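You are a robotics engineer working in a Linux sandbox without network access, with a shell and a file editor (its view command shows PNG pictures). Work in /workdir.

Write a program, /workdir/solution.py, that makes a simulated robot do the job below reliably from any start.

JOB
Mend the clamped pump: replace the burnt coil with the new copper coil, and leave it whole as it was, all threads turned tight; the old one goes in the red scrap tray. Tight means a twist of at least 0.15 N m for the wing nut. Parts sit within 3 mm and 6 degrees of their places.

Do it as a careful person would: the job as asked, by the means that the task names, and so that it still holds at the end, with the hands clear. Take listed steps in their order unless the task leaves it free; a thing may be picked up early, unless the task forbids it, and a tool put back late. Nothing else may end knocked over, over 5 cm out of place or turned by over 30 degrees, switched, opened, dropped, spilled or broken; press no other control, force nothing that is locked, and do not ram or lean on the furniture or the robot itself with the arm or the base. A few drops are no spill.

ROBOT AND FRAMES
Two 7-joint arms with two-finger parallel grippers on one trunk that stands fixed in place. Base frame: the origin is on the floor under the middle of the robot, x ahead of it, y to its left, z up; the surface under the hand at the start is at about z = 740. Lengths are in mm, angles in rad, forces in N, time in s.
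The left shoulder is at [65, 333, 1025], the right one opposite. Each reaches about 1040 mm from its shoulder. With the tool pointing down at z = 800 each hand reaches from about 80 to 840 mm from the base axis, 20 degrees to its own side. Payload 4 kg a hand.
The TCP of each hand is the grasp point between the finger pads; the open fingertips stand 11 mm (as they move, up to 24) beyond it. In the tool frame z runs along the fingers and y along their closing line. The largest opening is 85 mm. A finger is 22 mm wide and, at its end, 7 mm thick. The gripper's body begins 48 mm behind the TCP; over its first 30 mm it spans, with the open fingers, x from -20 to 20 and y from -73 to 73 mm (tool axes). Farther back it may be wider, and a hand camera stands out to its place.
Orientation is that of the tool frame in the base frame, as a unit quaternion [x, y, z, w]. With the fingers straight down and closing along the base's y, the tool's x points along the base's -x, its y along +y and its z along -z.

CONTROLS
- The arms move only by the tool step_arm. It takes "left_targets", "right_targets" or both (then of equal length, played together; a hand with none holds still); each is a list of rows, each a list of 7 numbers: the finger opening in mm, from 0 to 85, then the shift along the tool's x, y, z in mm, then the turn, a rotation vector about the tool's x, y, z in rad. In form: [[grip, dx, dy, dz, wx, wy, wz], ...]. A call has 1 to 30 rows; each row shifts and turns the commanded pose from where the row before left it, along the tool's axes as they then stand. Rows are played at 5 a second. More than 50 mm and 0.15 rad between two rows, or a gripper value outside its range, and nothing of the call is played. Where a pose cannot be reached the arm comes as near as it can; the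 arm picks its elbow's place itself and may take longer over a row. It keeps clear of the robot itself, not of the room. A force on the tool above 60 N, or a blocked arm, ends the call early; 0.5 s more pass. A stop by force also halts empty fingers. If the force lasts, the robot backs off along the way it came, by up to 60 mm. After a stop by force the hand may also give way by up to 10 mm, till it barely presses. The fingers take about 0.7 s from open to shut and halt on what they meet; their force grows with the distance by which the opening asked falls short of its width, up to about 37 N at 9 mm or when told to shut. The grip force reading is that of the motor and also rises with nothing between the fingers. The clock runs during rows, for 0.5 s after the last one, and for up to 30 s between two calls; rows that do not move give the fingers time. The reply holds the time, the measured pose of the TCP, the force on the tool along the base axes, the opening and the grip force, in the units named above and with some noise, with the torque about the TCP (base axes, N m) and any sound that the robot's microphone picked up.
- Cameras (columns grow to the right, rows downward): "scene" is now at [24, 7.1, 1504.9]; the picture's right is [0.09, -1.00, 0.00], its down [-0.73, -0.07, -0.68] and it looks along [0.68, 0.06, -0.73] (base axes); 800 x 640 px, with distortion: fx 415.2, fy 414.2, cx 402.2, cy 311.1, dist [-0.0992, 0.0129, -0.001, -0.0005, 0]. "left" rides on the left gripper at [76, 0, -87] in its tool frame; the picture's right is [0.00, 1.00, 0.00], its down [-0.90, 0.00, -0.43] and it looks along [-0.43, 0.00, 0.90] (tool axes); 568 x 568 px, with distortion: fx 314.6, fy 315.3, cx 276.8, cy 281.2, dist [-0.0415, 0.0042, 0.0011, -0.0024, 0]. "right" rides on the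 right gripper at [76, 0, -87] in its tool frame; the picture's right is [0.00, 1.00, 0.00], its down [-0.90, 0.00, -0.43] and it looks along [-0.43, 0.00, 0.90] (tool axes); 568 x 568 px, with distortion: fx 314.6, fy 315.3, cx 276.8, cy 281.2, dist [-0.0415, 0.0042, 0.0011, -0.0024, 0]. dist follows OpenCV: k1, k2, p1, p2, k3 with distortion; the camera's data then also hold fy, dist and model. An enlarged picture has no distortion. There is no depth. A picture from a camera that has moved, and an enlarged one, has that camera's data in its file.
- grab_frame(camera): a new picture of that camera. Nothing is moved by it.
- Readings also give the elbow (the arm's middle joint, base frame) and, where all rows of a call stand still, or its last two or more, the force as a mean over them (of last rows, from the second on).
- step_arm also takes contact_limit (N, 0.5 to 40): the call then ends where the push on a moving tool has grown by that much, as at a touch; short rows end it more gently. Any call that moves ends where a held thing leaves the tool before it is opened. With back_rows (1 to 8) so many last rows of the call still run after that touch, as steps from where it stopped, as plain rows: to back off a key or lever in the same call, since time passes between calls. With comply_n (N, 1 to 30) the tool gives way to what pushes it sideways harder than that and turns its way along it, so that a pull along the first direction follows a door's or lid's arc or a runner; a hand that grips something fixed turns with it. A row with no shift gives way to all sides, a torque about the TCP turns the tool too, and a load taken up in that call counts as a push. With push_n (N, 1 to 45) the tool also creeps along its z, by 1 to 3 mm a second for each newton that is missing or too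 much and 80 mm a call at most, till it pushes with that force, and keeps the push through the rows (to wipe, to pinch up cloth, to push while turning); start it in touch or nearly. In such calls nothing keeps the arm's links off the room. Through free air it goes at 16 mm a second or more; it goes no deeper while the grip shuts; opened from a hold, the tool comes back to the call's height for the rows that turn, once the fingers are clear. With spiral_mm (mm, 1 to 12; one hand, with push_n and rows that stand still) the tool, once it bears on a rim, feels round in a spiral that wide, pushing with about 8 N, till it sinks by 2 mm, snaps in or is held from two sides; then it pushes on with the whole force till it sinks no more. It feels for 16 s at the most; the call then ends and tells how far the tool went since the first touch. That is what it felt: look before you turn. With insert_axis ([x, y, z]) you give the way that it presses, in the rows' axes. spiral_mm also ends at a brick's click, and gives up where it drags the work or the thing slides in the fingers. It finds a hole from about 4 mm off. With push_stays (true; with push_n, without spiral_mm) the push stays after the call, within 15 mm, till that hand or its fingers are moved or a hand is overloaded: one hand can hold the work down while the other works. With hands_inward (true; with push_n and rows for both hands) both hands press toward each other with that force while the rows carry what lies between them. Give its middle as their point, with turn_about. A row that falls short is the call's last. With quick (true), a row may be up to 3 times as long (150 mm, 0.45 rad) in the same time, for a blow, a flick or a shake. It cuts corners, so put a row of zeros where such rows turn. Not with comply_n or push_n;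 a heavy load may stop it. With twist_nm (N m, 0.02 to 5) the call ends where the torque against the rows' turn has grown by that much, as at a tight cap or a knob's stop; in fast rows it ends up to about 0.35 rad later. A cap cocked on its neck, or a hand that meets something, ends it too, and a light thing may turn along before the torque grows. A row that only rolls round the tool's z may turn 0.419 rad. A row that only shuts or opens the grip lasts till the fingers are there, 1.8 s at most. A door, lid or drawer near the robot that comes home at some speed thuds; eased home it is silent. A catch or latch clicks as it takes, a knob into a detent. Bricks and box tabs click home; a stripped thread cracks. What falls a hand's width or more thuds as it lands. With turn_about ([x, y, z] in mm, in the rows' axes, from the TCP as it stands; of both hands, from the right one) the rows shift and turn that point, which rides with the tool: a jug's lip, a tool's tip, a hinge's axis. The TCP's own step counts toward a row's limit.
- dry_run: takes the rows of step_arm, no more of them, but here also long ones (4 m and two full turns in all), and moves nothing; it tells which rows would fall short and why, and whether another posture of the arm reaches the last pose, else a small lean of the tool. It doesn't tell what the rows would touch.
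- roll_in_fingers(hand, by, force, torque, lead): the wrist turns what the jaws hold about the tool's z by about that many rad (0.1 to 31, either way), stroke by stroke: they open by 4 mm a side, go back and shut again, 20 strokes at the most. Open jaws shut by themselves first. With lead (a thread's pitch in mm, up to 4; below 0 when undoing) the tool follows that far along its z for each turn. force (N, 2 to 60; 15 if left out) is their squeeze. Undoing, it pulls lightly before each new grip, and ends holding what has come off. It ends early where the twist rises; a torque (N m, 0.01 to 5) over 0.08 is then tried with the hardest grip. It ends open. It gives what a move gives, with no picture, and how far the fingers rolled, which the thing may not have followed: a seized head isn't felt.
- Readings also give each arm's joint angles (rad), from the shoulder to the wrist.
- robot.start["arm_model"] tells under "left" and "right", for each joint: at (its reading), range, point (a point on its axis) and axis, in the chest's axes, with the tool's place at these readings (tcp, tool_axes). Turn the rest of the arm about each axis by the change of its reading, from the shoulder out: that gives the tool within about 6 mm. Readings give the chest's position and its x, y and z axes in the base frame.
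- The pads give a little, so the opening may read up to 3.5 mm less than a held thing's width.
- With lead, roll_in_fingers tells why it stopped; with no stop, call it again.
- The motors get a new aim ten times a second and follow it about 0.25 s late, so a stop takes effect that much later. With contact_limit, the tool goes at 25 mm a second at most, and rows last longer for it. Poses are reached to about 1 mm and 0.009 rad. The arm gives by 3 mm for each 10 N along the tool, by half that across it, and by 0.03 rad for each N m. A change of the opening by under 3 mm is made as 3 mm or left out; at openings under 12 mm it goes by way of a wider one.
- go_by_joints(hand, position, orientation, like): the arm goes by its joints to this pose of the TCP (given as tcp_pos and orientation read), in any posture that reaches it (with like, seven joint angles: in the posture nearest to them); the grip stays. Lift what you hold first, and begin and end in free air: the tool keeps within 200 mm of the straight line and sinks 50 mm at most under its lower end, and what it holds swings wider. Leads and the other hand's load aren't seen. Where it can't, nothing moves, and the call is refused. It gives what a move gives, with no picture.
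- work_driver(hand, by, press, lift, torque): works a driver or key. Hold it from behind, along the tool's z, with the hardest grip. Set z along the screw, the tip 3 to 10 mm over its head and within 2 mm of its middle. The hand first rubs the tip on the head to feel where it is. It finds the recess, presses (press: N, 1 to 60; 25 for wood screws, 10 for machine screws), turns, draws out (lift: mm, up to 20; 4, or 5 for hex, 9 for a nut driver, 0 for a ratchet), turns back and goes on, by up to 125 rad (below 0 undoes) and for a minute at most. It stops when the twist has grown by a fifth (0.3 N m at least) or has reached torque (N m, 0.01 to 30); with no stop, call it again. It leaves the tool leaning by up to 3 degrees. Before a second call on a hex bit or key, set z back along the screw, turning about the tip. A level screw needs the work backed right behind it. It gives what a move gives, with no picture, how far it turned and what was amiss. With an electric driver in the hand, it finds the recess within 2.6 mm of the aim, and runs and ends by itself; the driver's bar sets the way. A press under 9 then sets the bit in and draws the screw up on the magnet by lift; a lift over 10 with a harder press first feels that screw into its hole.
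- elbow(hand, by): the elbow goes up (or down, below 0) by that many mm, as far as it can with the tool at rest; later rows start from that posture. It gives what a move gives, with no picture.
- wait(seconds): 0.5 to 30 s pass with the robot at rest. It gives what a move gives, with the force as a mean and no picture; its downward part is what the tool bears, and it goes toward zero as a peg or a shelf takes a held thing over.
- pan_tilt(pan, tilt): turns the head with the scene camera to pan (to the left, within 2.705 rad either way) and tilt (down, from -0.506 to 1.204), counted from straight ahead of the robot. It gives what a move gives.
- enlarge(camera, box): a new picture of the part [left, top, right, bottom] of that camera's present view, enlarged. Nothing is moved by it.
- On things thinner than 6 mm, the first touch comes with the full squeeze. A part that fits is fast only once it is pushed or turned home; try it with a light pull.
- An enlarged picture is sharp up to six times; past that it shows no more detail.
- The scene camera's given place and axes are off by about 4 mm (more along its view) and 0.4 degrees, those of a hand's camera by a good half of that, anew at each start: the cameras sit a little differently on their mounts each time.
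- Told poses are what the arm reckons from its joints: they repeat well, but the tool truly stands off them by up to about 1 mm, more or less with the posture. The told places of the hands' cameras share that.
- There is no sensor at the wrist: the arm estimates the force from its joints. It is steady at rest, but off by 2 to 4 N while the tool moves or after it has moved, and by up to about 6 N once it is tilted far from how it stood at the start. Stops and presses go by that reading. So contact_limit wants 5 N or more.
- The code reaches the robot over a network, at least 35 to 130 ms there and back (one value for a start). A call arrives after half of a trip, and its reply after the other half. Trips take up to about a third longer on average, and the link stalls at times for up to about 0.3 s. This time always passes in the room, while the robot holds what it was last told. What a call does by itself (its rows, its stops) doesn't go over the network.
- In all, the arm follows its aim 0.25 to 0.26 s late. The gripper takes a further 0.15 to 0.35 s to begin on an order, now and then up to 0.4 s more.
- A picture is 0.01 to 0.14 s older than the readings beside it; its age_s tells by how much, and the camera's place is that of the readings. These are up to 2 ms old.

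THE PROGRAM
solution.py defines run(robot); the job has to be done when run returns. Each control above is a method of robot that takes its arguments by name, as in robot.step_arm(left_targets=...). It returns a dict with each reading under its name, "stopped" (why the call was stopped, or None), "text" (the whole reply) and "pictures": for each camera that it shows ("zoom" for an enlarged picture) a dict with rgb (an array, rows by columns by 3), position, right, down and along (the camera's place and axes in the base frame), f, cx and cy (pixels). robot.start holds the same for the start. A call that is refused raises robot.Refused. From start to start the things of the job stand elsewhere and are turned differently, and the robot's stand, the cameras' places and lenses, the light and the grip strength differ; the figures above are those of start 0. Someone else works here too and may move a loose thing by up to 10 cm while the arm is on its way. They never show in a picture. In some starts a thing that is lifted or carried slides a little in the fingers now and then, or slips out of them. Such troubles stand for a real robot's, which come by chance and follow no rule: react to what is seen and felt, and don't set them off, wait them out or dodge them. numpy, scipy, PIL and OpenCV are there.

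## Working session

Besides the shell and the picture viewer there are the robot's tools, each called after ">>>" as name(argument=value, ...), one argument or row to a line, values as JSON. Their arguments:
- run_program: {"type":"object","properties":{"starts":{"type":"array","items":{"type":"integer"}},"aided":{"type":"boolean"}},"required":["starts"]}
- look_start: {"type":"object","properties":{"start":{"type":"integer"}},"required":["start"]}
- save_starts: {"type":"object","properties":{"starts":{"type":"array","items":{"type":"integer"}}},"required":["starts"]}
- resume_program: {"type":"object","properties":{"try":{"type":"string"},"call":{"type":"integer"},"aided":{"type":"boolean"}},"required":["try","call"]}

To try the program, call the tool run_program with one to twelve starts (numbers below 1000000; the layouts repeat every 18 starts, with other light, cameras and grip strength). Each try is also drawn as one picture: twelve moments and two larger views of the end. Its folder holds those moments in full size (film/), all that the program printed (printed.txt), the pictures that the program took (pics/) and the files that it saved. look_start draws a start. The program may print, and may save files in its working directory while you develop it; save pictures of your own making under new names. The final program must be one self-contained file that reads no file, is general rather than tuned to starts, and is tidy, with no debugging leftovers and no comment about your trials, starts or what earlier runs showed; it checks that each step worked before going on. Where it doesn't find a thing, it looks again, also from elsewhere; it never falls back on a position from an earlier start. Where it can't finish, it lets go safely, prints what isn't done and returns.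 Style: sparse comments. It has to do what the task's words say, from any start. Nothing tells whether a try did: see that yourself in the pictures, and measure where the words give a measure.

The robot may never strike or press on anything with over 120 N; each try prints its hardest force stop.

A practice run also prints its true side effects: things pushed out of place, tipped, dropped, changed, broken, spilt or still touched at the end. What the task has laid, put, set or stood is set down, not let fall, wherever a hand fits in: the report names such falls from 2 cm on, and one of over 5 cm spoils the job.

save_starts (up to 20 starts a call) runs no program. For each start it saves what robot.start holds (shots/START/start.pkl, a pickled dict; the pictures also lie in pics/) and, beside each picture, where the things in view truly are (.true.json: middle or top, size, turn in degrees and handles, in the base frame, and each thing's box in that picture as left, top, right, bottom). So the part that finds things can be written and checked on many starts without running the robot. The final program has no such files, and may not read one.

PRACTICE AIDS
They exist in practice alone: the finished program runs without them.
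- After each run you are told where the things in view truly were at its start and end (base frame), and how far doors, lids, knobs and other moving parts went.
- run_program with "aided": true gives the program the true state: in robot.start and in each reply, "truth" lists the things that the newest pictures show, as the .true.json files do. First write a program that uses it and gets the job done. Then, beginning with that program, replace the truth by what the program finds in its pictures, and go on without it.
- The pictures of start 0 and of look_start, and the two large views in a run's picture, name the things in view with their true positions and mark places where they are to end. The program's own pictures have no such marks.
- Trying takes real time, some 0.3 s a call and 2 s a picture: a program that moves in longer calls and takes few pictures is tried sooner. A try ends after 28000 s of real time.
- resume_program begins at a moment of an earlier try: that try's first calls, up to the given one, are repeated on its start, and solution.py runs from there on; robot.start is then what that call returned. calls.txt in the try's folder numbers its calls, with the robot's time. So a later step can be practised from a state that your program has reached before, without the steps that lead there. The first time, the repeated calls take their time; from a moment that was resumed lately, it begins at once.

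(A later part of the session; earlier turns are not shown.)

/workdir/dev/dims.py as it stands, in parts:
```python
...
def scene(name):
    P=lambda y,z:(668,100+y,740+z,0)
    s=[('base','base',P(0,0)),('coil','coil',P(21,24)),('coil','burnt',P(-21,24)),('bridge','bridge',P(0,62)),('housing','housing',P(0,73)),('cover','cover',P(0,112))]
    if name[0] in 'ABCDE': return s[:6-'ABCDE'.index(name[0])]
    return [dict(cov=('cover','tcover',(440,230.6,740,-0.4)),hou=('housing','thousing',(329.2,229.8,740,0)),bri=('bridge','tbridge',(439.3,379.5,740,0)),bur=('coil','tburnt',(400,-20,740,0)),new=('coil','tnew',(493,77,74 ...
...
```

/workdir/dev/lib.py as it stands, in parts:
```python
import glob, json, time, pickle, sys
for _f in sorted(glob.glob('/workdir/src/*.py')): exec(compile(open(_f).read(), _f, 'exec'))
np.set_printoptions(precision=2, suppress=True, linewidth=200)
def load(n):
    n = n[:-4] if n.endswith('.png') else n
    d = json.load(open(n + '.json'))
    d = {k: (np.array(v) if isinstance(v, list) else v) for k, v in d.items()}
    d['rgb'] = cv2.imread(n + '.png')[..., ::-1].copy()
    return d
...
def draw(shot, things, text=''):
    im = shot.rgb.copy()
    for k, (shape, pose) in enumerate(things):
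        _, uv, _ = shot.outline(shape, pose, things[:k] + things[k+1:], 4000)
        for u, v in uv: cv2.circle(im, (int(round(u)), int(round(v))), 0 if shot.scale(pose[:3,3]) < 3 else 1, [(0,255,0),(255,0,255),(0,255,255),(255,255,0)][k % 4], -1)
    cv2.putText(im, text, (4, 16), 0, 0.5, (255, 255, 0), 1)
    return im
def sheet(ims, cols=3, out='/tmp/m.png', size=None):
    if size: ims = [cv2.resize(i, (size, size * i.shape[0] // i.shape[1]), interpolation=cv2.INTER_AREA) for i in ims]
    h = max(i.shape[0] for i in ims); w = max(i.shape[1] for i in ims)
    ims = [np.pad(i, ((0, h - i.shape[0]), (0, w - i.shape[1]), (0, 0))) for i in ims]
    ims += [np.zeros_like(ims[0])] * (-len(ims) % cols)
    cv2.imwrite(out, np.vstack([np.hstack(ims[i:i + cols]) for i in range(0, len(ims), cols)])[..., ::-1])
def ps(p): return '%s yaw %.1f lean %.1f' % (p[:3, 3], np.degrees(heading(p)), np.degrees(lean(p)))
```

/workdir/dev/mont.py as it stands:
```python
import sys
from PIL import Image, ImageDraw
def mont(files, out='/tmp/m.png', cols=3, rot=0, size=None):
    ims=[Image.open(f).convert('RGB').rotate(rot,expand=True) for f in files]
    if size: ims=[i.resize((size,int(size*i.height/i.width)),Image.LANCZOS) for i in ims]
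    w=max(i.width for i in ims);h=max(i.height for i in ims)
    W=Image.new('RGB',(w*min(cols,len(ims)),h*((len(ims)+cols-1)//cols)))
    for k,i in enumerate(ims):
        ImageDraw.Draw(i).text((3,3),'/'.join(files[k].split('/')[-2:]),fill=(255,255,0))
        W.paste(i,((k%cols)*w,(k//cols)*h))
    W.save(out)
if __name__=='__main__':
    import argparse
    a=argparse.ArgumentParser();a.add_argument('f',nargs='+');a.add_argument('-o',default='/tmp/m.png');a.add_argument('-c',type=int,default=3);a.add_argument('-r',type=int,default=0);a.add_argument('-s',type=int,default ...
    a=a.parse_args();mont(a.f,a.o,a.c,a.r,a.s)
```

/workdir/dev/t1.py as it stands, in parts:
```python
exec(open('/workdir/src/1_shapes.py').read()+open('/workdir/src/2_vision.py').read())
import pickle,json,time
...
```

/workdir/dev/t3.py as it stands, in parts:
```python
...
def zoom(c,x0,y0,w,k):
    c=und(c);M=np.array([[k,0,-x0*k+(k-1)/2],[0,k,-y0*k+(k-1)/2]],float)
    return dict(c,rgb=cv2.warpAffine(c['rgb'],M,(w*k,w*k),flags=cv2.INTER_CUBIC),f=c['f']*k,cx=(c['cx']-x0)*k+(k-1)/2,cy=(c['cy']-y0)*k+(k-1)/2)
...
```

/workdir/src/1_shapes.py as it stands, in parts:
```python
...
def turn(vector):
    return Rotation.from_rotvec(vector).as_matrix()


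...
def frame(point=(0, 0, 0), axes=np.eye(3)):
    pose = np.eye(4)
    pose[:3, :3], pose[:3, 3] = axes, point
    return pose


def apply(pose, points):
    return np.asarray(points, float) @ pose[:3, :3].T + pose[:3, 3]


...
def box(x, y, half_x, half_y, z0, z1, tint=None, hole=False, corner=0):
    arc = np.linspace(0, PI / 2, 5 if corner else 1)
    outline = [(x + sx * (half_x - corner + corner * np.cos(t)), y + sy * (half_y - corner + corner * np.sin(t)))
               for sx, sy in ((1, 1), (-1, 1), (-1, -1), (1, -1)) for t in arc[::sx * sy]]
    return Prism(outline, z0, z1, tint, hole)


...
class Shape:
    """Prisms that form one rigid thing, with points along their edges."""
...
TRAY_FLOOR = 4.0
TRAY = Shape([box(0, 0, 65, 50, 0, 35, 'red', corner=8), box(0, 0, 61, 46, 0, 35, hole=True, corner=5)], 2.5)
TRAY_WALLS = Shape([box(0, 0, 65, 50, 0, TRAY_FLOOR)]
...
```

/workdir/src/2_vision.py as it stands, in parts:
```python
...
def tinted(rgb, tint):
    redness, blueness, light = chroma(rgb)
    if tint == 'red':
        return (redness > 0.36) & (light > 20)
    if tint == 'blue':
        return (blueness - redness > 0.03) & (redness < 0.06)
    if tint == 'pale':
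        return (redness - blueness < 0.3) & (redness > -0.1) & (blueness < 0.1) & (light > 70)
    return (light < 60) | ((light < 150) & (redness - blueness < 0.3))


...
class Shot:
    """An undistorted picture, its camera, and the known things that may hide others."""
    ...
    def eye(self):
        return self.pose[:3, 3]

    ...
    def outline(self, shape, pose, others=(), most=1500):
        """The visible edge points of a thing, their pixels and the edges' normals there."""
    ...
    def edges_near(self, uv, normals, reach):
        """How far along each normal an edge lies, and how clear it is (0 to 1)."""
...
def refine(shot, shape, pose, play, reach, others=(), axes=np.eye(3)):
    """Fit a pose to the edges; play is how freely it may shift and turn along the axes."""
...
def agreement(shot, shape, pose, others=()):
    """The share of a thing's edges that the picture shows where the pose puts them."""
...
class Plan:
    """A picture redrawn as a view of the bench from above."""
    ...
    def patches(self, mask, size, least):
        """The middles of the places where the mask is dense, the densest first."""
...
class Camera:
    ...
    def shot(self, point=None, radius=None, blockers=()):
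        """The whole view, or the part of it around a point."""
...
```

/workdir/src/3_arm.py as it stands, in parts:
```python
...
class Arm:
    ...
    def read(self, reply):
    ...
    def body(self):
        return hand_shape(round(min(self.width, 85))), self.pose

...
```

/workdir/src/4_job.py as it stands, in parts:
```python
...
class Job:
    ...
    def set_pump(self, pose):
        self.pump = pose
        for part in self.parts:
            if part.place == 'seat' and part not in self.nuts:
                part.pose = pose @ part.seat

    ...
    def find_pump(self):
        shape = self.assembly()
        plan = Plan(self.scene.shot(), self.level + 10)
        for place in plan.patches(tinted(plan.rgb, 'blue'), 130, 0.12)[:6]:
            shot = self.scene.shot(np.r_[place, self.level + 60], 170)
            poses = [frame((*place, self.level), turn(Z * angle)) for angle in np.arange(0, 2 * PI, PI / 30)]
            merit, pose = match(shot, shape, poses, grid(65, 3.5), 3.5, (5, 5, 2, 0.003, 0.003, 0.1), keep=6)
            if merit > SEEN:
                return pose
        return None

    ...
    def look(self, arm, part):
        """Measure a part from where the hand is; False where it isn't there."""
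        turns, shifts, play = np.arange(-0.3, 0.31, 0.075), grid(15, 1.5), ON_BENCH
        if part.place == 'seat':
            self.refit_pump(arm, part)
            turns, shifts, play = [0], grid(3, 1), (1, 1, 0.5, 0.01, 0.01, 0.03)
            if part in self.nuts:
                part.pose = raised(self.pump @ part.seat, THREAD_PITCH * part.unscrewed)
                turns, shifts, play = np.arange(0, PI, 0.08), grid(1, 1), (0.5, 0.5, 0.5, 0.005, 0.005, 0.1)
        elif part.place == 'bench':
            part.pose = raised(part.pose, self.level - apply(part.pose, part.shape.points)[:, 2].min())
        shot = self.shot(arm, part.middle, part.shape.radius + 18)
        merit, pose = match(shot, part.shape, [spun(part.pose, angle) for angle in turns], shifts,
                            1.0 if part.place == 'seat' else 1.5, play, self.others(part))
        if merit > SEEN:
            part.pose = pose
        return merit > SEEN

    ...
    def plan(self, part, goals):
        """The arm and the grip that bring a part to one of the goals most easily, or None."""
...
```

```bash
        things = [(arm.body()[0], tool)] + ([(arm.load.shape, tool @ arm.load.in_hand)] if arm.load else [])
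        lowest = min(apply(pose, shape.points)[:, 2].min() for shape, pose in things)
        return self.level + (self.assembly().points[:, 2].max() if self.pump is not None else 200) + 12 - lowest

    def travel(self, arm, target):
        """Go to a pose by a way that leads over all things on the bench."""
        way = [target]
        if apart(arm.pose, target) + 80 * norm(rotvec(inv(arm.pose) @ target)) > 15:
            up, down = (Z * max(0, self.headroom(arm, pose)) for pose in (arm.pose, target))
            way = [arm.toward(arm.pose, up), arm.within_reach(frame(up) @ arm.pose),
                   arm.within_reach(frame(down) @ target), arm.toward(target, down), target]
        for pose in way:
            if arm.error(pose) > 4:
                arm.move(pose, 25.0 if arm.load else 40.0)
        arm.settle(target, 3.0)

    def rise(self, arm):
        if self.pump is not None:
            lift = max(0, self.headroom(arm, arm.pose))
            self.travel(arm, arm.toward(arm.pose, Z * lift))
            self.travel(arm, arm.within_reach(raised(arm.pose, max(0, self.headroom(arm, arm.pose)) + 70)))

    def rest(self, arm):
        if not arm.resting:
            self.rise(arm)
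            arm.jump(arm.facing(np.array([270, 520 * arm.sign, self.level + 340]), 0.0))
            arm.resting = True

    def bring(self, arm):
        """Make an arm ready for work, with the other one out of its way."""
        for other in self.arms:
            if other is not arm:
                self.rest(other)
        if not arm.load and (arm.resting or abs(arm.joints[2]) > 0.7):
            self.rise(arm)
            arm.jump(arm.facing(np.r_[self.pump[:2, 3] - (150, -60 * arm.sign), self.level + 290], 0.0))
        if not arm.calibrated:
            self.calibrate(arm)

    # ---- planning

    def spots(self, part):
        """Costs and poses of free places on the bench."""
        radius = part.shape.radius
        far = norm(Plan.POINTS - self.pump[:2, 3], axis=2)
        free = (cv2.distanceTransform(self.bare, cv2.DIST_L2, 5) * Plan.CELL > radius + 30) & (far > 150 + radius)
        free &= far < 390 - radius
        for shape, pose in self.loose(part):
            free &= norm(Plan.POINTS - pose[:2, 3], axis=2) > radius + shape.radius + 40
        places = []
        while free.any() and len(places) < 16:
            places.append(Plan.POINTS[free][np.argmin(far[free])])
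            free &= norm(Plan.POINTS - places[-1], axis=2) > 55
        return [(norm(place - self.pump[:2, 3]) / 100 + 0.2 * abs(angle),
                 frame((*place, self.level), self.pump[:3, :3] @ turn(Z * angle)))
                for place in places for angle in np.arange(-3, 5) * PI / 4]

    def goals(self, part, place):
        """Costs and poses that would do for a part at a place."""
        if place == 'seat':
            turns = np.arange(8) * PI / 4 if part in self.nuts else part.turns
            return [(0.0, spun(self.pump @ part.seat, angle)) for angle in turns]
        if place == 'tray':
            return [(norm(offset) / 20, self.tray.pose @ frame(offset + TRAY_FLOOR * Z, turn(Z * angle)))
                    for offset in grid(15, 15) for angle in np.arange(12) * PI / 6]
        return self.spots(part)

    def strain(self, arm, part, grip, tool, pose):
        """The cost of holding a part at a pose with the tool at another; infinite where that can't be done."""
        lift = self.level + STUD_TOP + 10 - pose[2, 3] if self.over_pump(pose) else 45
        stations = [tool, raised(tool, max(lift, 30)), tool @ frame(-45 * Z)]
        postures = [arm.posture(station) for station in stations]
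        if tool[2, 2] > -0.55 or any(joints is None for joints in postures):
            return np.inf
        hand = hand_shape(grip.opening)
        points = apply(tool, hand.points)
        room = points[:, 2].min() - self.level + 4
        for shape, at in self.others(part):
            if apart(at, tool) < shape.radius + 130:
                near = norm(points - apply(at, shape.middle), axis=1) < shape.radius + 10
                room = min(room, hand.gap(apply(inv(tool) @ at, shape.points[:1200])),
                           shape.gap(apply(inv(at), points[near])) if near.any() else np.inf)
        if room < 1:
            return np.inf
        low = points[points[:, 2] < self.level + 160]
        cells = np.clip(((low[:, :2] - Plan.POINTS[0, 0]) / Plan.CELL).astype(int), 0, np.array(self.bare.shape) - 1)
        return (max(0, max(norm(arm.wrist(station)) for station in stations) - 705) / 12
                + 2 * max(0, abs(postures[0][6]) - 2.2) + 3 * np.arccos(min(1, -tool[2, 2])) + max(0, 5 - room) / 4
                + 6 * self.clutter[cells[:, 0], cells[:, 1]].sum() / len(points))

    def best_goal(self, arm, part, grip, in_hand, goals, limit=np.inf):
        best = (limit, None)
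        for cost, goal in sorted(goals, key=lambda item: item[0]):
            if cost < best[0]:
                cost += self.strain(arm, part, grip, goal @ inv(in_hand), goal)
                best = min(best, (cost, goal), key=lambda item: item[0])
        return best

    def plan(self, part, goals):
        """The arm and the grip that bring a part to one of the goals most easily, or None."""
        starts = [(self.strain(arm, part, grip, part.pose @ grip.pose, part.pose) + arm.resting + 2 * (not arm.calibrated),
                   arm, grip) for arm in self.arms for grip in part.grips]
        least, choice = np.inf, None
        for cost, arm, grip in sorted(starts, key=lambda item: item[0]):
            if cost < least:
                rest, goal = self.best_goal(arm, part, grip, inv(grip.pose), goals, least - cost)
                if goal is not None:
                    least, choice = cost + rest, (arm, grip)
        return choice

    def relays(self, part, place):
        """The places on the bench from which an arm that serves the goal can take the part."""
        goals = self.goals(part, place)
        arms = [arm for arm in self.arms if any(
            self.best_goal(arm, part, grip, inv(grip.pose), goals)[1] is not None for grip in part.grips)]
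        return [(cost, pose) for cost, pose in self.spots(part)
                if any(norm(arm.wrist(frame(pose[:3, 3] + 100 * Z, downward(0)))) < 690 for arm in arms)]

    # ---- handling

    def shut_on(self, arm, part, grip):
        arm.open_to(0.0)
        if abs(arm.width - grip.width) > 2.5:
            arm.open_to(grip.opening)
            arm.play(arm.rows_by(-30 * arm.pose[:3, 2], 10))
            raise Mishap(f'the fingers missed the {part.name}')
        arm.load, part.grip, part.in_hand = part, grip, inv(grip.pose)

    def take(self, arm, part, grip):
        """Look at a part, grip it and lift it; False where it lies so differently that a new plan is due."""
        expected = part.pose
        arm.open_to(grip.opening)
        tool = part.pose @ grip.pose
        self.travel(arm, arm.toward(tool, -70 * tool[:3, 2]))
        if not self.look(arm, part):
            self.search(part)
            return False
        if part in self.nuts and part.place == 'seat':
            self.unscrew(arm, part)
        else:
            if apart(part.pose, expected) > 12:
                return False
            tool = part.pose @ grip.pose
            arm.settle(tool @ frame(-42 * Z), contact_limit=12)
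            arm.move(tool, 8.0, contact_limit=10)
            arm.settle(tool, 1.2, contact_limit=10)
            self.shut_on(arm, part, grip)
        lift = self.level + STUD_TOP + 8 - part.pose[2, 3] if self.over_pump(part.pose) else 20
        part.place = 'hand'
        if arm.play(arm.rows_by(Z * max(lift, 12), 5.0), contact_limit=20):
            raise Mishap(f'the {part.name} caught on something')
        return True

    def lower(self, arm, goal, limit):
        """Let the load down till it bears; tells how far above its goal it then is."""
        arm.play(arm.rows_by(Z * (goal[2, 3] - 4 - arm.load.pose[2, 3]), 2.5), contact_limit=limit)
        return arm.load.pose[2, 3] - goal[2, 3]

    def feel_in(self, arm, goal):
        """Feel round for the way in; tells how far above its goal the load then is."""
        arm.play(STILL * 5, push_n=7, spiral_mm=4, insert_axis=(-Z @ arm.pose[:3, :3]).tolist())
        return arm.load.pose[2, 3] - goal[2, 3]

    def let_go(self, arm, place):
        part = arm.load
        part.place = place
        arm.open_to(part.grip.opening)
        arm.move(arm.toward(arm.pose, -70 * arm.pose[:3, 2]), 15.0)

    def aim(self, arm, goals):
        part = arm.load
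        goal = self.best_goal(arm, part, part.grip, part.in_hand, goals)[1]
        if goal is None:
            raise Mishap(f'the {part.name} cannot be brought to its place in this grip')
        return goal

    def set_down(self, arm, goals, place):
        part = arm.load
        goal = self.aim(arm, goals)
        self.travel(arm, arm.toward(goal @ inv(part.in_hand), Z * (60 if place == 'tray' else 25)))
        self.look_at_load(arm)
        if place == 'tray':
            if not self.look(arm, self.tray):
                self.search(self.tray)
            goal = self.aim(arm, self.goals(part, place))
            self.travel(arm, arm.toward(goal @ inv(part.in_hand), Z * 45))
        arm.settle(raised(goal, 10) @ inv(part.in_hand), 2.0, contact_limit=8)
        if self.lower(arm, goal, 5) > 3 and self.lower(arm, goal, 9) > 5:
            self.bare[norm(Plan.POINTS - goal[:2, 3], axis=2) < 30] = 0
            raise Mishap(f'something lies where the {part.name} was to go')
        self.let_go(arm, place)
        part.pose = frame(np.r_[part.pose[:2, 3], goal[2, 3]], turn(Z * heading(part.pose)))
        if not self.look(arm, part):
            self.search(part)

    def line_up(self, arm, goal):
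        """Bring the load to just above where it enters the pump; gives the goal as it is seen from there."""
        part = arm.load
        seat = inv(self.pump) @ goal
        self.travel(arm, raised(goal, self.level + STUD_TOP + 10 - goal[2, 3]) @ inv(part.in_hand))
        if not self.look_at_load(arm):
            raise Mishap(f'the {part.name} does not show well in the fingers')
        self.refit_pump(arm)
        goal = self.pump @ seat
        arm.settle(raised(goal, part.entry + 5) @ inv(part.in_hand), 0.5, contact_limit=8)
        return goal

    def insert(self, arm):
        part = arm.load
        goal = self.line_up(arm, self.aim(arm, self.goals(part, 'seat')))
        gap = self.lower(arm, goal, 6)
        for _ in range(3):
            if gap > 1.5:
                gap = self.feel_in(arm, goal)
        if gap > 2.5:
            arm.play(arm.rows_by(Z * (part.entry + 10 - gap), 5.0), contact_limit=25)
            raise Mishap(f'the {part.name} did not go home')
        self.let_go(arm, 'seat')
        part.pose = goal
        if not self.look(arm, part):
            self.search(part)

    # ---- wing nuts

    def grip_wings(self, arm, nut, way):
        """Take a nut on its stud afresh; tells how far the wrist can then turn it that way."""
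        pose = frame(np.r_[nut.pose[:2, 3], self.level + nut.seat[2, 3] + THREAD_PITCH * max(nut.unscrewed, 0)],
                     turn(Z * heading(nut.pose)))
        options = [(arm.sign * joints[6], grip) for grip in nut.grips
                   for joints in [arm.posture(pose @ grip.pose)] if joints is not None]
        if not options:
            raise Mishap('a wing nut is out of reach')
        roll, grip = min(options, key=lambda item: way * item[0])
        tool = pose @ grip.pose
        arm.open_to(grip.opening)
        back = sum(row[5] for row in arm.rows_to(tool, 40))
        arm.play(arm.rows_by(Z * (tool[2, 3] + 14 - arm.pose[2, 3]), 20) + STILL + arm.rows_round(back))
        arm.settle(raised(tool, 14), 1.0)
        arm.move(tool, 5.0, contact_limit=10)
        self.shut_on(arm, nut, grip)
        return STROKE_END - way * roll

    def turn_nut(self, arm, angle, step, **options):
        nut, before = arm.load, arm.pose
        stopped = arm.play(arm.rows_round(angle, step), **options)
        turned = angle_about(-Z, before[:3, 0], arm.pose[:3, 0])
        nut.unscrewed -= (angle / 2 + wrap(turned - angle / 2)) / (2 * PI)
        return stopped

    def comes_off(self, arm):
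        """Pull lightly at the held nut."""
        height = arm.pose[2, 3]
        arm.play(arm.rows_by(4 * Z, 2) + STILL)
        return arm.pose[2, 3] - height > 1.8

    def unscrew(self, arm, nut):
        while nut.unscrewed < 2 * THREAD_TURNS:
            room = self.grip_wings(arm, nut, -1)
            start = arm.pose
            self.turn_nut(arm, -room, 0.3)
            nut.pose[:2, 3] = (start[:2, 3] + arm.pose[:2, 3]) / 2
            centre = nut.pose[:2, 3].copy()
            if nut.unscrewed > THREAD_TURNS / 2 and self.comes_off(arm):
                return
            arm.open_to(nut.grip.opening)
            nut.pose[:2, 3] = centre
        raise Failure('a wing nut does not come off')

    def start_thread(self, arm):
        nut = arm.load
        goal = raised(self.pump @ nut.seat, THREAD_PITCH * THREAD_TURNS)
        tool = arm.facing((goal @ inv(nut.in_hand))[:3, 3], -STROKE_END)
        goal = self.line_up(arm, spun(goal, heading(tool @ nut.in_hand) - heading(goal)))
        if self.lower(arm, goal, 5) > 2 and self.feel_in(arm, goal) > 2 or apart(nut.pose, goal) > 3:
            arm.play(arm.rows_by(12 * Z, 4))
            raise Mishap('a wing nut missed its stud')
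        for _ in range(3):
            nut.unscrewed = THREAD_TURNS
            self.turn_nut(arm, PI, 0.2, push_n=4)
            if not self.comes_off(arm):
                nut.place = 'seat'
                return
            arm.play(arm.rows_round(-PI))
            self.lower(arm, goal, 5)
        arm.play(arm.rows_by(12 * Z, 4))
        raise Mishap('the thread of a wing nut does not take')

    def tighten(self, arm, nut):
        """Run a nut down till its wings pry the fully squeezing fingers apart."""
        centre = (self.pump @ nut.seat)[:2, 3]
        while nut.unscrewed > -3:
            arm.open_to(NUT_GRIPS[0].opening)
            nut.pose[:2, 3] = centre
            room = self.grip_wings(arm, nut, 1)
            start, snug = arm.pose, arm.width
            while room > 0.05:
                near = nut.unscrewed < 1
                angle, before = min(room, 0.35 if near else PI / 2), nut.unscrewed
                self.turn_nut(arm, angle, 0.07 if near else 0.3, twist_nm=0.6)
                room -= max(0.05, 2 * PI * (before - nut.unscrewed))
                if arm.width > snug + 2:
                    self.let_go(arm, 'seat')
                    return
            centre = (start[:2, 3] + arm.pose[:2, 3]) / 2
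        raise Failure('a wing nut does not get tight')

    # ---- the whole

    def deliver(self, part, place):
        """Bring a part to a place, by way of the bench where no one grip serves both ends."""
        for _ in range(ATTEMPTS):
            try:
                arm = next((a for a in self.arms if a.load), None)
                if part.place is None:
                    self.search(part)
                if part.place == place:
                    return
                target, goals = place, self.goals(part, place)
                if arm is None:
                    choice = self.plan(part, goals)
                    if choice is None:
                        target, goals = 'bench', self.relays(part, place)
                        choice = self.plan(part, goals)
                    if choice is None:
                        raise Failure(f'no hand can get at the {part.name}')
                    arm, grip = choice
                    self.bring(arm)
                    if not self.take(arm, part, grip):
                        continue
                if target != 'seat':
                    self.set_down(arm, goals, target)
                elif part in self.nuts:
                    self.start_thread(arm)
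                    self.tighten(arm, part)
                else:
                    self.insert(arm)
            except Mishap as mishap:
                print(f'Trying again: {mishap}.')
        raise Failure(f'the {part.name} could not be brought to its place')

    def tell_coils(self):
        """See which of the two bared coils is the burnt one."""
        arm = next(a for a in self.arms if not a.resting)
        self.travel(arm, arm.within_reach(arm.facing(apply(self.pump, 190 * Z), 0.0)))
        shot = self.shot(arm, apply(self.pump, 50 * Z), 70)
        shares = [shot.tint_share(COIL, part.pose, self.others(part)) for part in (self.burnt, self.sound)]
        if shares[0] > shares[1]:
            self.burnt.seat, self.sound.seat = self.sound.seat, self.burnt.seat
            self.set_pump(self.pump)
        self.new.seat = self.burnt.seat

    def steps(self):
        stack = [self.cover, self.housing, self.bridge]
        move = functools.partial(functools.partial, self.deliver)
        return ([('find the things', self.survey)]
                + [(f'take off the {part.name}', move(part, 'bench')) for part in self.nuts + stack]
                + [('tell which coil is burnt', self.tell_coils), ('scrap the burnt coil', move(self.burnt, 'tray'))]
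                + [(f'fit the {part.name}', move(part, 'seat')) for part in [self.new] + stack[::-1] + self.nuts])

    def withdraw(self):
        for arm in self.arms:
            if arm.load:
                self.set_down(arm, self.spots(arm.load), 'bench')
            self.rest(arm)


def run(robot):
    job = Job(robot)
    steps = job.steps()
    try:
        while steps:
            steps[0][1]()
            steps.pop(0)
    except (Failure, Mishap, robot.Refused) as trouble:
        print(f'Stopped: {trouble}. Not done: {"; ".join(name for name, _ in steps)}.')
    job.withdraw()
EOF
cat > dev/log.py <<'EOF'


# ==== dev logging
import traceback, time as _time
np.set_printoptions(precision=1, suppress=True, linewidth=220)
_S = dict(t=0, n=0, truth=[], calls=0, depth=0)
def _ps(p): return 'None' if p is None else '%s y%.1f l%.1f' % (p[:3, 3], np.degrees(heading(p)), np.degrees(lean(p)))
def _log(*a): print('%4d %6.1f' % (_S['calls'], _S['t']), ' ' * _S['depth'], *a, flush=True)
_NAMES = {'cover': 'volute cover', 'new coil': 'new copper coil', 'scrap tray': 'red scrap tray'}
def _tr(part):
    out = [t for t in _S['truth'] if t['name'] == _NAMES.get(part.name, part.name) and 'centre' in t]
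    if not out or part.pose is None: return ''
    t = min(out, key=lambda t: norm(np.array(t['centre']) - part.middle))
    return 'TRUE %s foot %s y%s t%s' % (t['centre'][:2], t['foot_top_z'][0], t['yaw'] + 90, t['tilt'])
class _Robot:
    def __init__(s, r): s._r = r; s.start = r.start; s.Refused = r.Refused
    def __getattr__(s, n):
        f = getattr(s._r, n)
        def g(**k):
            rep = f(**k); _S['calls'] += 1
            _S['t'] = rep.get('time_s', _S['t']); _S['truth'] = rep.get('truth', _S['truth'])
            extra = [l for l in rep['text'].split('\n') if l.startswith(('sound', 'heard', 'micro')) or 'thud' in l or 'crack' in l or 'click' in l]
            if rep.get('stopped') or extra: _log('  stop:', (rep.get('stopped') or '')[:90], extra or '', [l for l in rep['text'].split('\n') if 'first touch' in l] or '')
            return rep
        return g
def _draw(shot, shape, pose, others, text):
    im = shot.rgb.copy()
    for u, v in shot.outline(shape, pose, others)[1]: cv2.circle(im, (int(round(u)), int(round(v))), 1, (0, 255, 0), -1)
    cv2.putText(im, text, (4, 34), 0, 0.7, (255, 255, 0), 2)
    cv2.imwrite('v%04d.jpg' % _S['calls'], im[..., ::-1], [1, 80])
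_match = match
def match(shot, shape, poses, shifts, step, play, others=(), axes=np.eye(3), keep=4):
    t = _time.process_time()
    m, p = _match(shot, shape, poses, shifts, step, play, others, axes, keep)
    name = next((k for k, v in globals().items() if v is shape), 'PUMP')
    _log('  match %s %.2f (tint %.2f)' % (name, m, shot.tint_share(shape, p, others)), _ps(p), 'cpu %.1f' % (_time.process_time() - t))
    _draw(shot, shape, p, others, '%s %.2f' % (name, m))
    return m, p
def _wrap(name, after=None):
    f = getattr(Job, name)
    def g(self, *a, **k):
        words = [x.name if isinstance(x, Part) else x.side if isinstance(x, Arm) else x for x in a if isinstance(x, (Part, Arm, str, int, float))]
        if after is None: _log(name, *words)
        _S['depth'] += 1
        try: r = f(self, *a, **k)
        finally: _S['depth'] -= 1
        if after: _log(name, *words, '->', *after(self, r, *a))
        return r
    setattr(Job, name, g)
for _n in ('deliver', 'search', 'take', 'set_down', 'insert', 'unscrew', 'start_thread', 'tighten', 'rest', 'tell_coils'): _wrap(_n)
_wrap('calibrate', lambda s, r, arm: (_ps(s.pump), arm.camera.mount[:3, 3], rotvec(arm.camera.mount) * 1000))
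_wrap('refit_pump', lambda s, r, *a: (_ps(s.pump),))
_wrap('look', lambda s, r, arm, part: (r, _ps(part.pose), _tr(part)))
_wrap('look_at_load', lambda s, r, arm: (r, 'slid', (arm.load.in_hand @ arm.load.grip.pose)[:3, 3], np.degrees(rotvec(arm.load.in_hand @ arm.load.grip.pose)), _ps(arm.load.pose), _tr(arm.load)))
_wrap('lower', lambda s, r, arm, goal, lim: ('gap %.1f' % r, 'off', (arm.load.pose - goal)[:2, 3], _tr(arm.load)))
_wrap('feel_in', lambda s, r, arm, goal: ('gap %.1f' % r, 'off', (arm.load.pose - goal)[:2, 3], _tr(arm.load)))
_wrap('shut_on', lambda s, r, arm, part, grip: (arm.width, arm.pose[:3, 3], 'j', arm.joints, _tr(part)))
_wrap('turn_nut', lambda s, r, arm, *a: ('%.2f' % arm.load.unscrewed, 'w', arm.width, 'Mz %.2f' % arm.moment[2], arm.pose[:3, 3], _tr(arm.load)))
_wrap('comes_off', lambda s, r, arm: (r, arm.pose[:3, 3]))
_wrap('let_go', lambda s, r, arm, place: ('Mz %.2f' % arm.moment[2],))
_wrap('plan', lambda s, r, part, goals: (len(goals), r and (r[0].side, 'w', r[1].width, 'tool', (part.pose @ r[1].pose)[:3, 2], (part.pose @ r[1].pose)[:3, 0])))
_run = run
def run(robot):
    try: _run(_Robot(robot))
    except Exception: traceback.print_exc(); print(traceback.format_exc())
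    _log('END')
EOF
cat > mk.sh <<'EOF'
#!/bin/bash
cd /workdir
if [ "$1" = final ]; then cat src/*.py > solution.py; else cat src/*.py dev/log.py $1 > solution.py; fi
python3 -c "import runpy; runpy.run_path('solution.py')" && wc -l solution.py
EOF
chmod +x mk.sh; ./mk.sh; python3 - <<'EOF'
exec(open('/workdir/dev/lib.py').read())
class R: start=pickle.load(open('/workdir/shots/0/start.pkl','rb'))
for s in ('left','right'):
    a=Arm(R,s);print(a.joints,a.posture(a.pose),a.shoulder)
    p=a.facing(np.array([668,100,900.]),1.0);print(a.posture(p))
    p=a.facing(np.array([500,100,900.]),-2.2*a.sign)@frame(axes=turn(Y*-.5));print(a.posture(p),(p@HAND_CAMERA)[:3,2])
EOF
```

```text
1347 solution.py
[ 1.06  0.29  1.52  1.42 -0.29  1.7  -2.73] None [  59.9  330.  1024.8]
[0.36 0.95 0.   0.82 0.   1.38 1.  ]
[ 0.2   0.5   0.    1.85 -0.73  0.75 -1.38] [ 0.12 -0.8  -0.58]
[ 0.73  0.27 -0.01  1.37  0.    1.5   2.4 ] [ 0.74  0.27  0.    1.37 -0.    1.5   2.4 ] [  59.9 -330.  1024.8]
None
[ 0.55  0.72  0.    1.42 -0.61  0.88 -1.61] [-0.12  0.8  -0.58]
```

>>> run_program(
  starts=[9],
  aided=true,
)

```text
start 9: the program ran to its end; ended at 36 s after 22 calls; force stops 0; side effects: none; picture: runs/009_start9/film.png
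truly, at the start (base frame, mm): copper coil middle [668.0, 121.0, 783.0], turned -90.0 degrees; new copper coil middle [493.0, 77.0, 759.0], turned -71.0 degrees; terminal bridge middle [668.0, 100.0, 807.0], turned -90.0 degrees; rotor housing middle [668.0, 100.0, 833.0], turned -90.0 degrees; seal ring middle [668.0, 100.0, 848.0], turned -90.0 degrees; volute cover middle [654.0, 100.0, 875.0], turned -90.0 degrees; wing nut middle [668.0, 153.0, 867.0], turned -90.0 degrees; wing nut middle [668.0, 47.0, 867.0], turned -90.0 degrees; burnt coil middle [668.0, 79.0, 783.0], turned -90.0 degrees; red scrap tray top [728.0, -120.0, 744.0], turned -90.0 degrees; thumb nut middle [576.0, 473.0, 759.0], turned -90.0 degrees; rotor middle [688.0, 410.0, 824.0], turned -90.0 degrees; thumb nut middle [576.0, 523.0, 759.0], turned -90.0 degrees; spinner cap middle [631.0, 515.0, 763.0], turned -90.0 degrees; link plug middle [688.0, 465.0, 766.0], turned -90.0 degrees
truly, at the end (base frame, mm): copper coil middle [668.0, 121.0, 783.0], turned -90.0 degrees; new copper coil middle [493.0, 77.0, 759.0], turned -71.0 degrees; terminal bridge middle [668.0, 100.0, 807.0], turned -90.0 degrees; rotor housing middle [668.0, 100.0, 833.0], turned -90.0 degrees; seal ring middle [668.0, 100.0, 848.0], turned -90.0 degrees; volute cover middle [654.0, 100.0, 875.0], turned -90.0 degrees; wing nut middle [668.0, 153.0, 867.0], turned -90.0 degrees; wing nut middle [668.0, 47.0, 867.0], turned -90.0 degrees; burnt coil middle [668.0, 79.0, 783.0], turned -90.0 degrees; red scrap tray top [728.0, -120.0, 744.0], turned -90.0 degrees; thumb nut middle [576.0, 523.0, 759.0], turned -90.0 degrees; thumb nut middle [576.0, 473.0, 759.0], turned -90.0 degrees; thumb nut middle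 [576.0, 573.0, 759.0], turned -90.0 degrees
tch PUMP 0.02 (tint 0.81) [ 909.6 -691.5  740.1] y0.8 l0.0 cpu 1.3
  12   26.3    match PUMP 0.02 (tint 0.78) [ 969.2 -632.7  740.2] y-19.3 l0.0 cpu 1.1
  13   26.3    match PUMP 0.02 (tint 0.90) [ 948.1 -488.   740.4] y139.5 l0.0 cpu 1.3
  14   26.3    match PUMP 0.01 (tint 0.65) [ 836.7 -553.9  739.7] y113.5 l0.0 cpu 1.1
  15   26.3    match PUMP 0.01 (tint 0.80) [ 851.2 -609.3  740. ] y114.1 l0.0 cpu 1.0
  16   26.3    match PUMP 0.03 (tint 0.64) [ 473.1 -424.5  739.9] y-179.8 l0.0 cpu 1.3
  17   26.3    match PUMP 0.80 (tint 0.94) [668.5 103.6 741.9] y0.5 l0.0 cpu 1.2
  19   26.3    match TRAY 0.48 (tint 0.87) [ 731.3 -117.3  740. ] y90.7 l0.0 cpu 0.6
  21   26.3    match COIL 0.81 (tint 0.80) [493.6  79.4 740. ] y19.7 l0.0 cpu 0.7
  22   26.3  deliver wing nut bench
Traceback (most recent call last):
  File "solution.py", line 1345, in run
    try: _run(_Robot(robot))
         ~~~~^^^^^^^^^^^^^^^
  File "solution.py", line 1277, in run
    steps[0][1]()
    ~~~~~~~~~~~^^
  File "solution.py", line 1326, in g
    try: r = f(self, *a, **k)
             ~^^^^^^^^^^^^^^^
  File "solution.py", line 1225, in deliver
    choice = self.plan(part, goals)
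  File "solution.py", line 1326, in g
    try: r = f(self, *a, **k)
             ~^^^^^^^^^^^^^^^
  File "solution.py", line 1006, in plan
    starts = [(self.strain(arm, part, grip, part.pose @ grip.pose, part.pose) + arm.resting + 2 * (not arm.calibrated),
                                            ~~~~~~~~~~^~~~~~~~~~~
ValueError: matmul: Input operand 0 does not have enough dimensions (has 0, gufunc core with signature (n?,k),(k,m?)->(n?,m?) requires 1)
Traceback (most recent call last):
  File "solution.py", line 1345, in run
    try: _run(_Robot(robot))
         ~~~~^^^^^^^^^^^^^^^
  File "solution.py", line 1277, in run
    steps[0][1]()
    ~~~~~~~~~~~^^
  File "solution.py", line 1326, in g
    try: r = f(self, *a, **k)
             ~^^^^^^^^^^^^^^^
  File "solution.py", line 1225, in deliver
    choice = self.plan(part, goals)
  File "solution.py", line 1326, in g
    try: r = f(self, *a, **k)
             ~^^^^^^^^^^^^^^^
  File "solution.py", line 1006, in plan
    starts = [(self.strain(arm, part, grip, part.pose @ grip.pose, part.pose) + arm.resting + 2 * (not arm.calibrated),
                                            ~~~~~~~~~~^~~~~~~~~~~
ValueError: matmul: Input operand 0 does not have enough dimensions (has 0, gufunc core with signature (n?,k),(k,m?)->(n?,m?) requires 1)

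  22   26.3  END
```

```bash
cd /workdir; head -20 runs/009_start9/printed.txt; wc -l src/*; cd runs/009_start9; ls . pics; python3 ../../dev/mont.py pics/003_zoom.png $(ls v*.jpg | tail -3) -c 2 -s 640 -o /tmp/m.png || python3 ../../dev/mont.py $(ls pics/*zoom.png | head -1) $(ls v*.jpg | tail -3) -c 2 -s 640 -o /tmp/m.png
```

```text
   0    0.0  rest left
   1    8.2  rest right
   4   16.1    match PUMP 0.01 (tint 0.62) [ 830.2 -582.5  739.6] y6.3 l0.0 cpu 1.3
   5   16.1    match PUMP 0.01 (tint 0.64) [ 720.8 -646.   739.9] y60.0 l0.0 cpu 1.3
   6   16.1    match PUMP 0.01 (tint 0.62) [ 433.9 -656.   740. ] y0.5 l0.0 cpu 1.2
   7   16.1    match PUMP 0.02 (tint 0.84) [ 975.3 -588.7  740.1] y-21.7 l0.0 cpu 1.3
   8   16.1    match PUMP 0.04 (tint 0.83) [ 985.1 -571.   740.9] y0.1 l0.0 cpu 1.3
   9   16.1    match PUMP 0.02 (tint 0.81) [ 909.6 -691.5  740.1] y0.8 l0.0 cpu 1.3
  12   26.3    match PUMP 0.02 (tint 0.78) [ 969.2 -632.7  740.2] y-19.3 l0.0 cpu 1.1
  13   26.3    match PUMP 0.02 (tint 0.90) [ 948.1 -488.   740.4] y139.5 l0.0 cpu 1.3
  14   26.3    match PUMP 0.01 (tint 0.65) [ 836.7 -553.9  739.7] y113.5 l0.0 cpu 1.1
  15   26.3    match PUMP 0.01 (tint 0.80) [ 851.2 -609.3  740. ] y114.1 l0.0 cpu 1.0
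  16   26.3    match PUMP 0.03 (tint 0.64) [ 473.1 -424.5  739.9] y-179.8 l0.0 cpu 1.3
  17   26.3    match PUMP 0.80 (tint 0.94) [668.5 103.6 741.9] y0.5 l0.0 cpu 1.2
  19   26.3    match TRAY 0.48 (tint 0.87) [ 731.3 -117.3  740. ] y90.7 l0.0 cpu 0.6
  21   26.3    match COIL 0.81 (tint 0.80) [493.6  79.4 740. ] y19.7 l0.0 cpu 0.7
  22   26.3  deliver wing nut bench
Traceback (most recent call last):
  File "solution.py", line 1345, in run
    try: _run(_Robot(robot))
.:
calls.txt
film
film.png
pics
printed.txt
solution.py
v0004.jpg
v0005.jpg
v0006.jpg
v0007.jpg
v0008.jpg
v0009.jpg
v0012.jpg
v0013.jpg
v0014.jpg
v0015.jpg
v0016.jpg
v0017.jpg
v0019.jpg
v0021.jpg

pics:
000_left.json
000_left.png
000_right.json
000_right.png
000_scene.json
000_scene.png
005_zoom.json
005_zoom.png
006_zoom.json
006_zoom.png
007_zoom.json
007_zoom.png
008_zoom.json
008_zoom.png
009_zoom.json
009_zoom.png
010_zoom.json
010_zoom.png
012_zoom.json
012_zoom.png
014_zoom.json
014_zoom.png
015_zoom.json
015_zoom.png
016_zoom.json
016_zoom.png
018_zoom.json
018_zoom.png
019_zoom.json
019_zoom.png
020_zoom.json
020_zoom.png
021_zoom.json
021_zoom.png
023_zoom.json
023_zoom.png
024_zoom.json
024_zoom.png
025_zoom.json
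025_zoom.png
026_zoom.json
026_zoom.png
027_zoom.json
027_zoom.pngTraceback (most recent call last):
  File "/workdir/runs/009_start9/../../dev/mont.py", line 15, in <module>
    a=a.parse_args();mont(a.f,a.o,a.c,a.r,a.s)
                     ~~~~^^^^^^^^^^^^^^^^^^^^^
  File "/workdir/runs/009_start9/../../dev/mont.py", line 4, in mont
    ims=[Image.open(f).convert('RGB').rotate(rot,expand=True) for f in files]
         ~~~~~~~~~~^^^
    fp = builtins.open(filename, "rb")
FileNotFoundError: [Errno 2] No such file or directory: 'pics/003_zoom.png'
```

View /tmp/m.png

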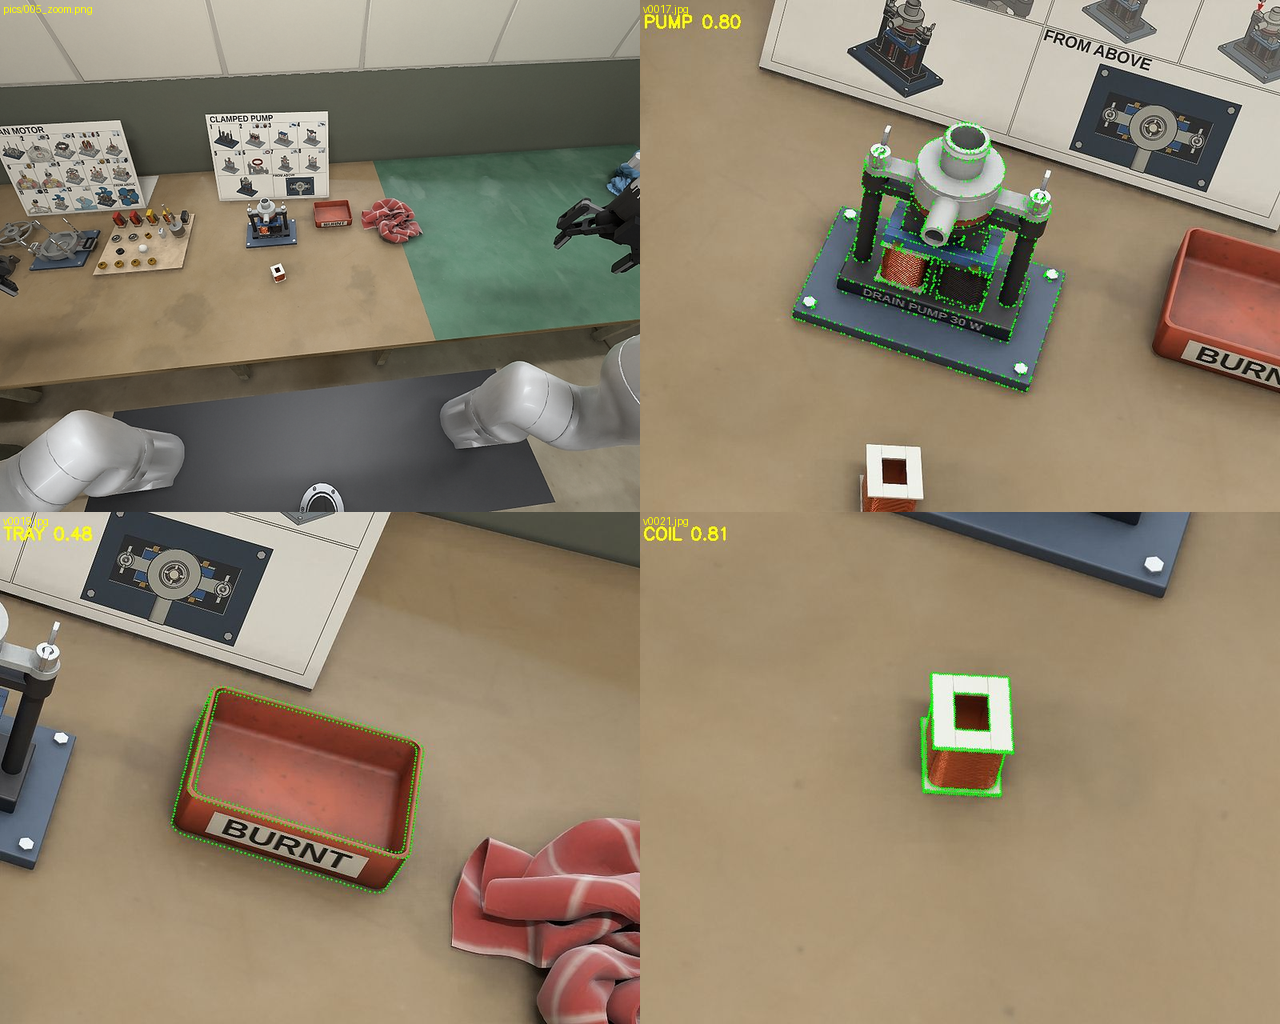

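```bash
cd /workdir; cat > dev/t4.py <<'EOF'
exec(open('/workdir/dev/lib.py').read())
from scipy.optimize import minimize
fs=sorted(glob.glob('/workdir/runs/009_start9/pics/*zoom.png'))
sh=Shot(load(fs[-4]),np.eye(4))
def mk(v): return Shape([box(0,0,v[0],v[1],v[6],v[7],'red',corner=v[2]),box(0,0,v[3],v[4],0,v[7],hole=True,corner=v[5])],2.5)
p=frame([731.3,-117.3,740],turn(Z*np.radians(90.7)))
v=np.array([65,50,8,62,47,5,1.5,35.])
def cost(v):
    s=mk(v);q=refine(sh,s,p,(4,4,.2,.002,.002,.1),3)
    _,uv,n=sh.outline(s,q);o,c=sh.edges_near(uv,n,4)
    return -np.mean(np.minimum(2*c,1)*np.exp(-(o/1.2)**2))
best=cost(v)
for st in (2,1,1,.5,.5,.25):
    for i in range(7):
        for d in (st,-st):
            w=v.copy();w[i]+=d
            c=cost(w)
            if c<best: best,v=c,w
print(v,best);s=mk(v);q=refine(sh,s,p,(4,4,.2,.002,.002,.1),3);print(ps(q),agreement(sh,s,q))
sheet([cv2.resize(draw(sh,[(s,q)])[180:500,180:560],None,fx=2.5,fy=2.5)],1)
EOF
python3 dev/t4.py
```

```text
[64.   50.25  7.   64.   47.5   6.5   2.5  35.  ] -0.8582994544866458
[ 731.93 -116.03  739.98] yaw 90.5 lean 0.0 0.85877794
```

View /tmp/m.png

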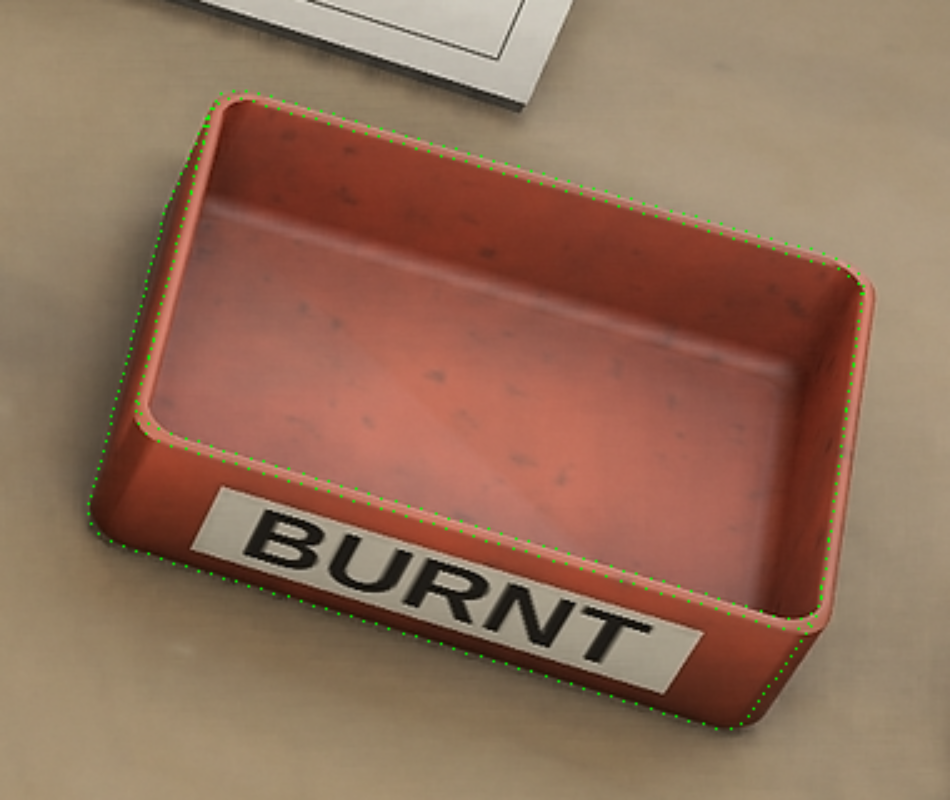

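```bash
cd /workdir; python3 - <<'EOF'
def sub(f,a,b):
    s=open(f).read(); assert s.count(a)==1,(s.count(a),a); open(f,'w').write(s.replace(a,b))
sub('src/1_shapes.py',"TRAY = Shape([box(0, 0, 65, 50, 0, 35, 'red', corner=8), box(0, 0, 61, 46, 0, 35, hole=True, corner=5)], 2.5)",
"TRAY = Shape([box(0, 0, 65, 50, 2, 34.3, 'red', corner=8), box(0, 0, 62.4, 47.4, 2, 34.3, hole=True, corner=6)], 2.5)")
sub('src/2_vision.py',"return (blueness - redness > 0.03) & (redness < 0.06)","return (blueness - redness > 0.03) & (redness < 0.06) & (blueness > -0.04)")
sub('src/4_job.py',"apply(part.pose, part.shape.points)[:, 2].min())","apply(part.pose, part.body.points)[:, 2].min())")
sub('src/4_job.py',"if part.place == 'seat' and part not in self.nuts:\n                part.pose = pose @ part.seat","if part.place == 'seat' and (part not in self.nuts or part.pose is None):\n                part.pose = pose @ part.seat")
sub('src/4_job.py',"""        plan = Plan(self.scene.shot(), self.level + 10)
        for place in plan.patches(tinted(plan.rgb, 'blue'), 130, 0.12)[:6]:
""","""        plan = Plan(self.scene.shot(), self.level + 10)
        for place in sorted(plan.patches(tinted(plan.rgb, 'blue'), 130, 0.08), key=norm)[:10]:
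""")
EOF
cat > dev/sub.py <<'EOF'
def sub(f,a,b):
    f='/workdir/src/'+{1:'1_shapes.py',2:'2_vision.py',3:'3_arm.py',4:'4_job.py'}[f] if isinstance(f,int) else f
    s=open(f).read(); assert s.count(a)==1,(s.count(a),a); open(f,'w').write(s.replace(a,b))
def cut(f,a,b,new):
    f='/workdir/src/'+{1:'1_shapes.py',2:'2_vision.py',3:'3_arm.py',4:'4_job.py'}[f] if isinstance(f,int) else f
    s=open(f).read(); assert s.count(a)==1,(s.count(a),a); i=s.index(a); j=s.index(b,i+1) if b else len(s); open(f,'w').write(s[:i]+new+s[j:])
EOF
./mk.sh
```

```text
1347 solution.py
```

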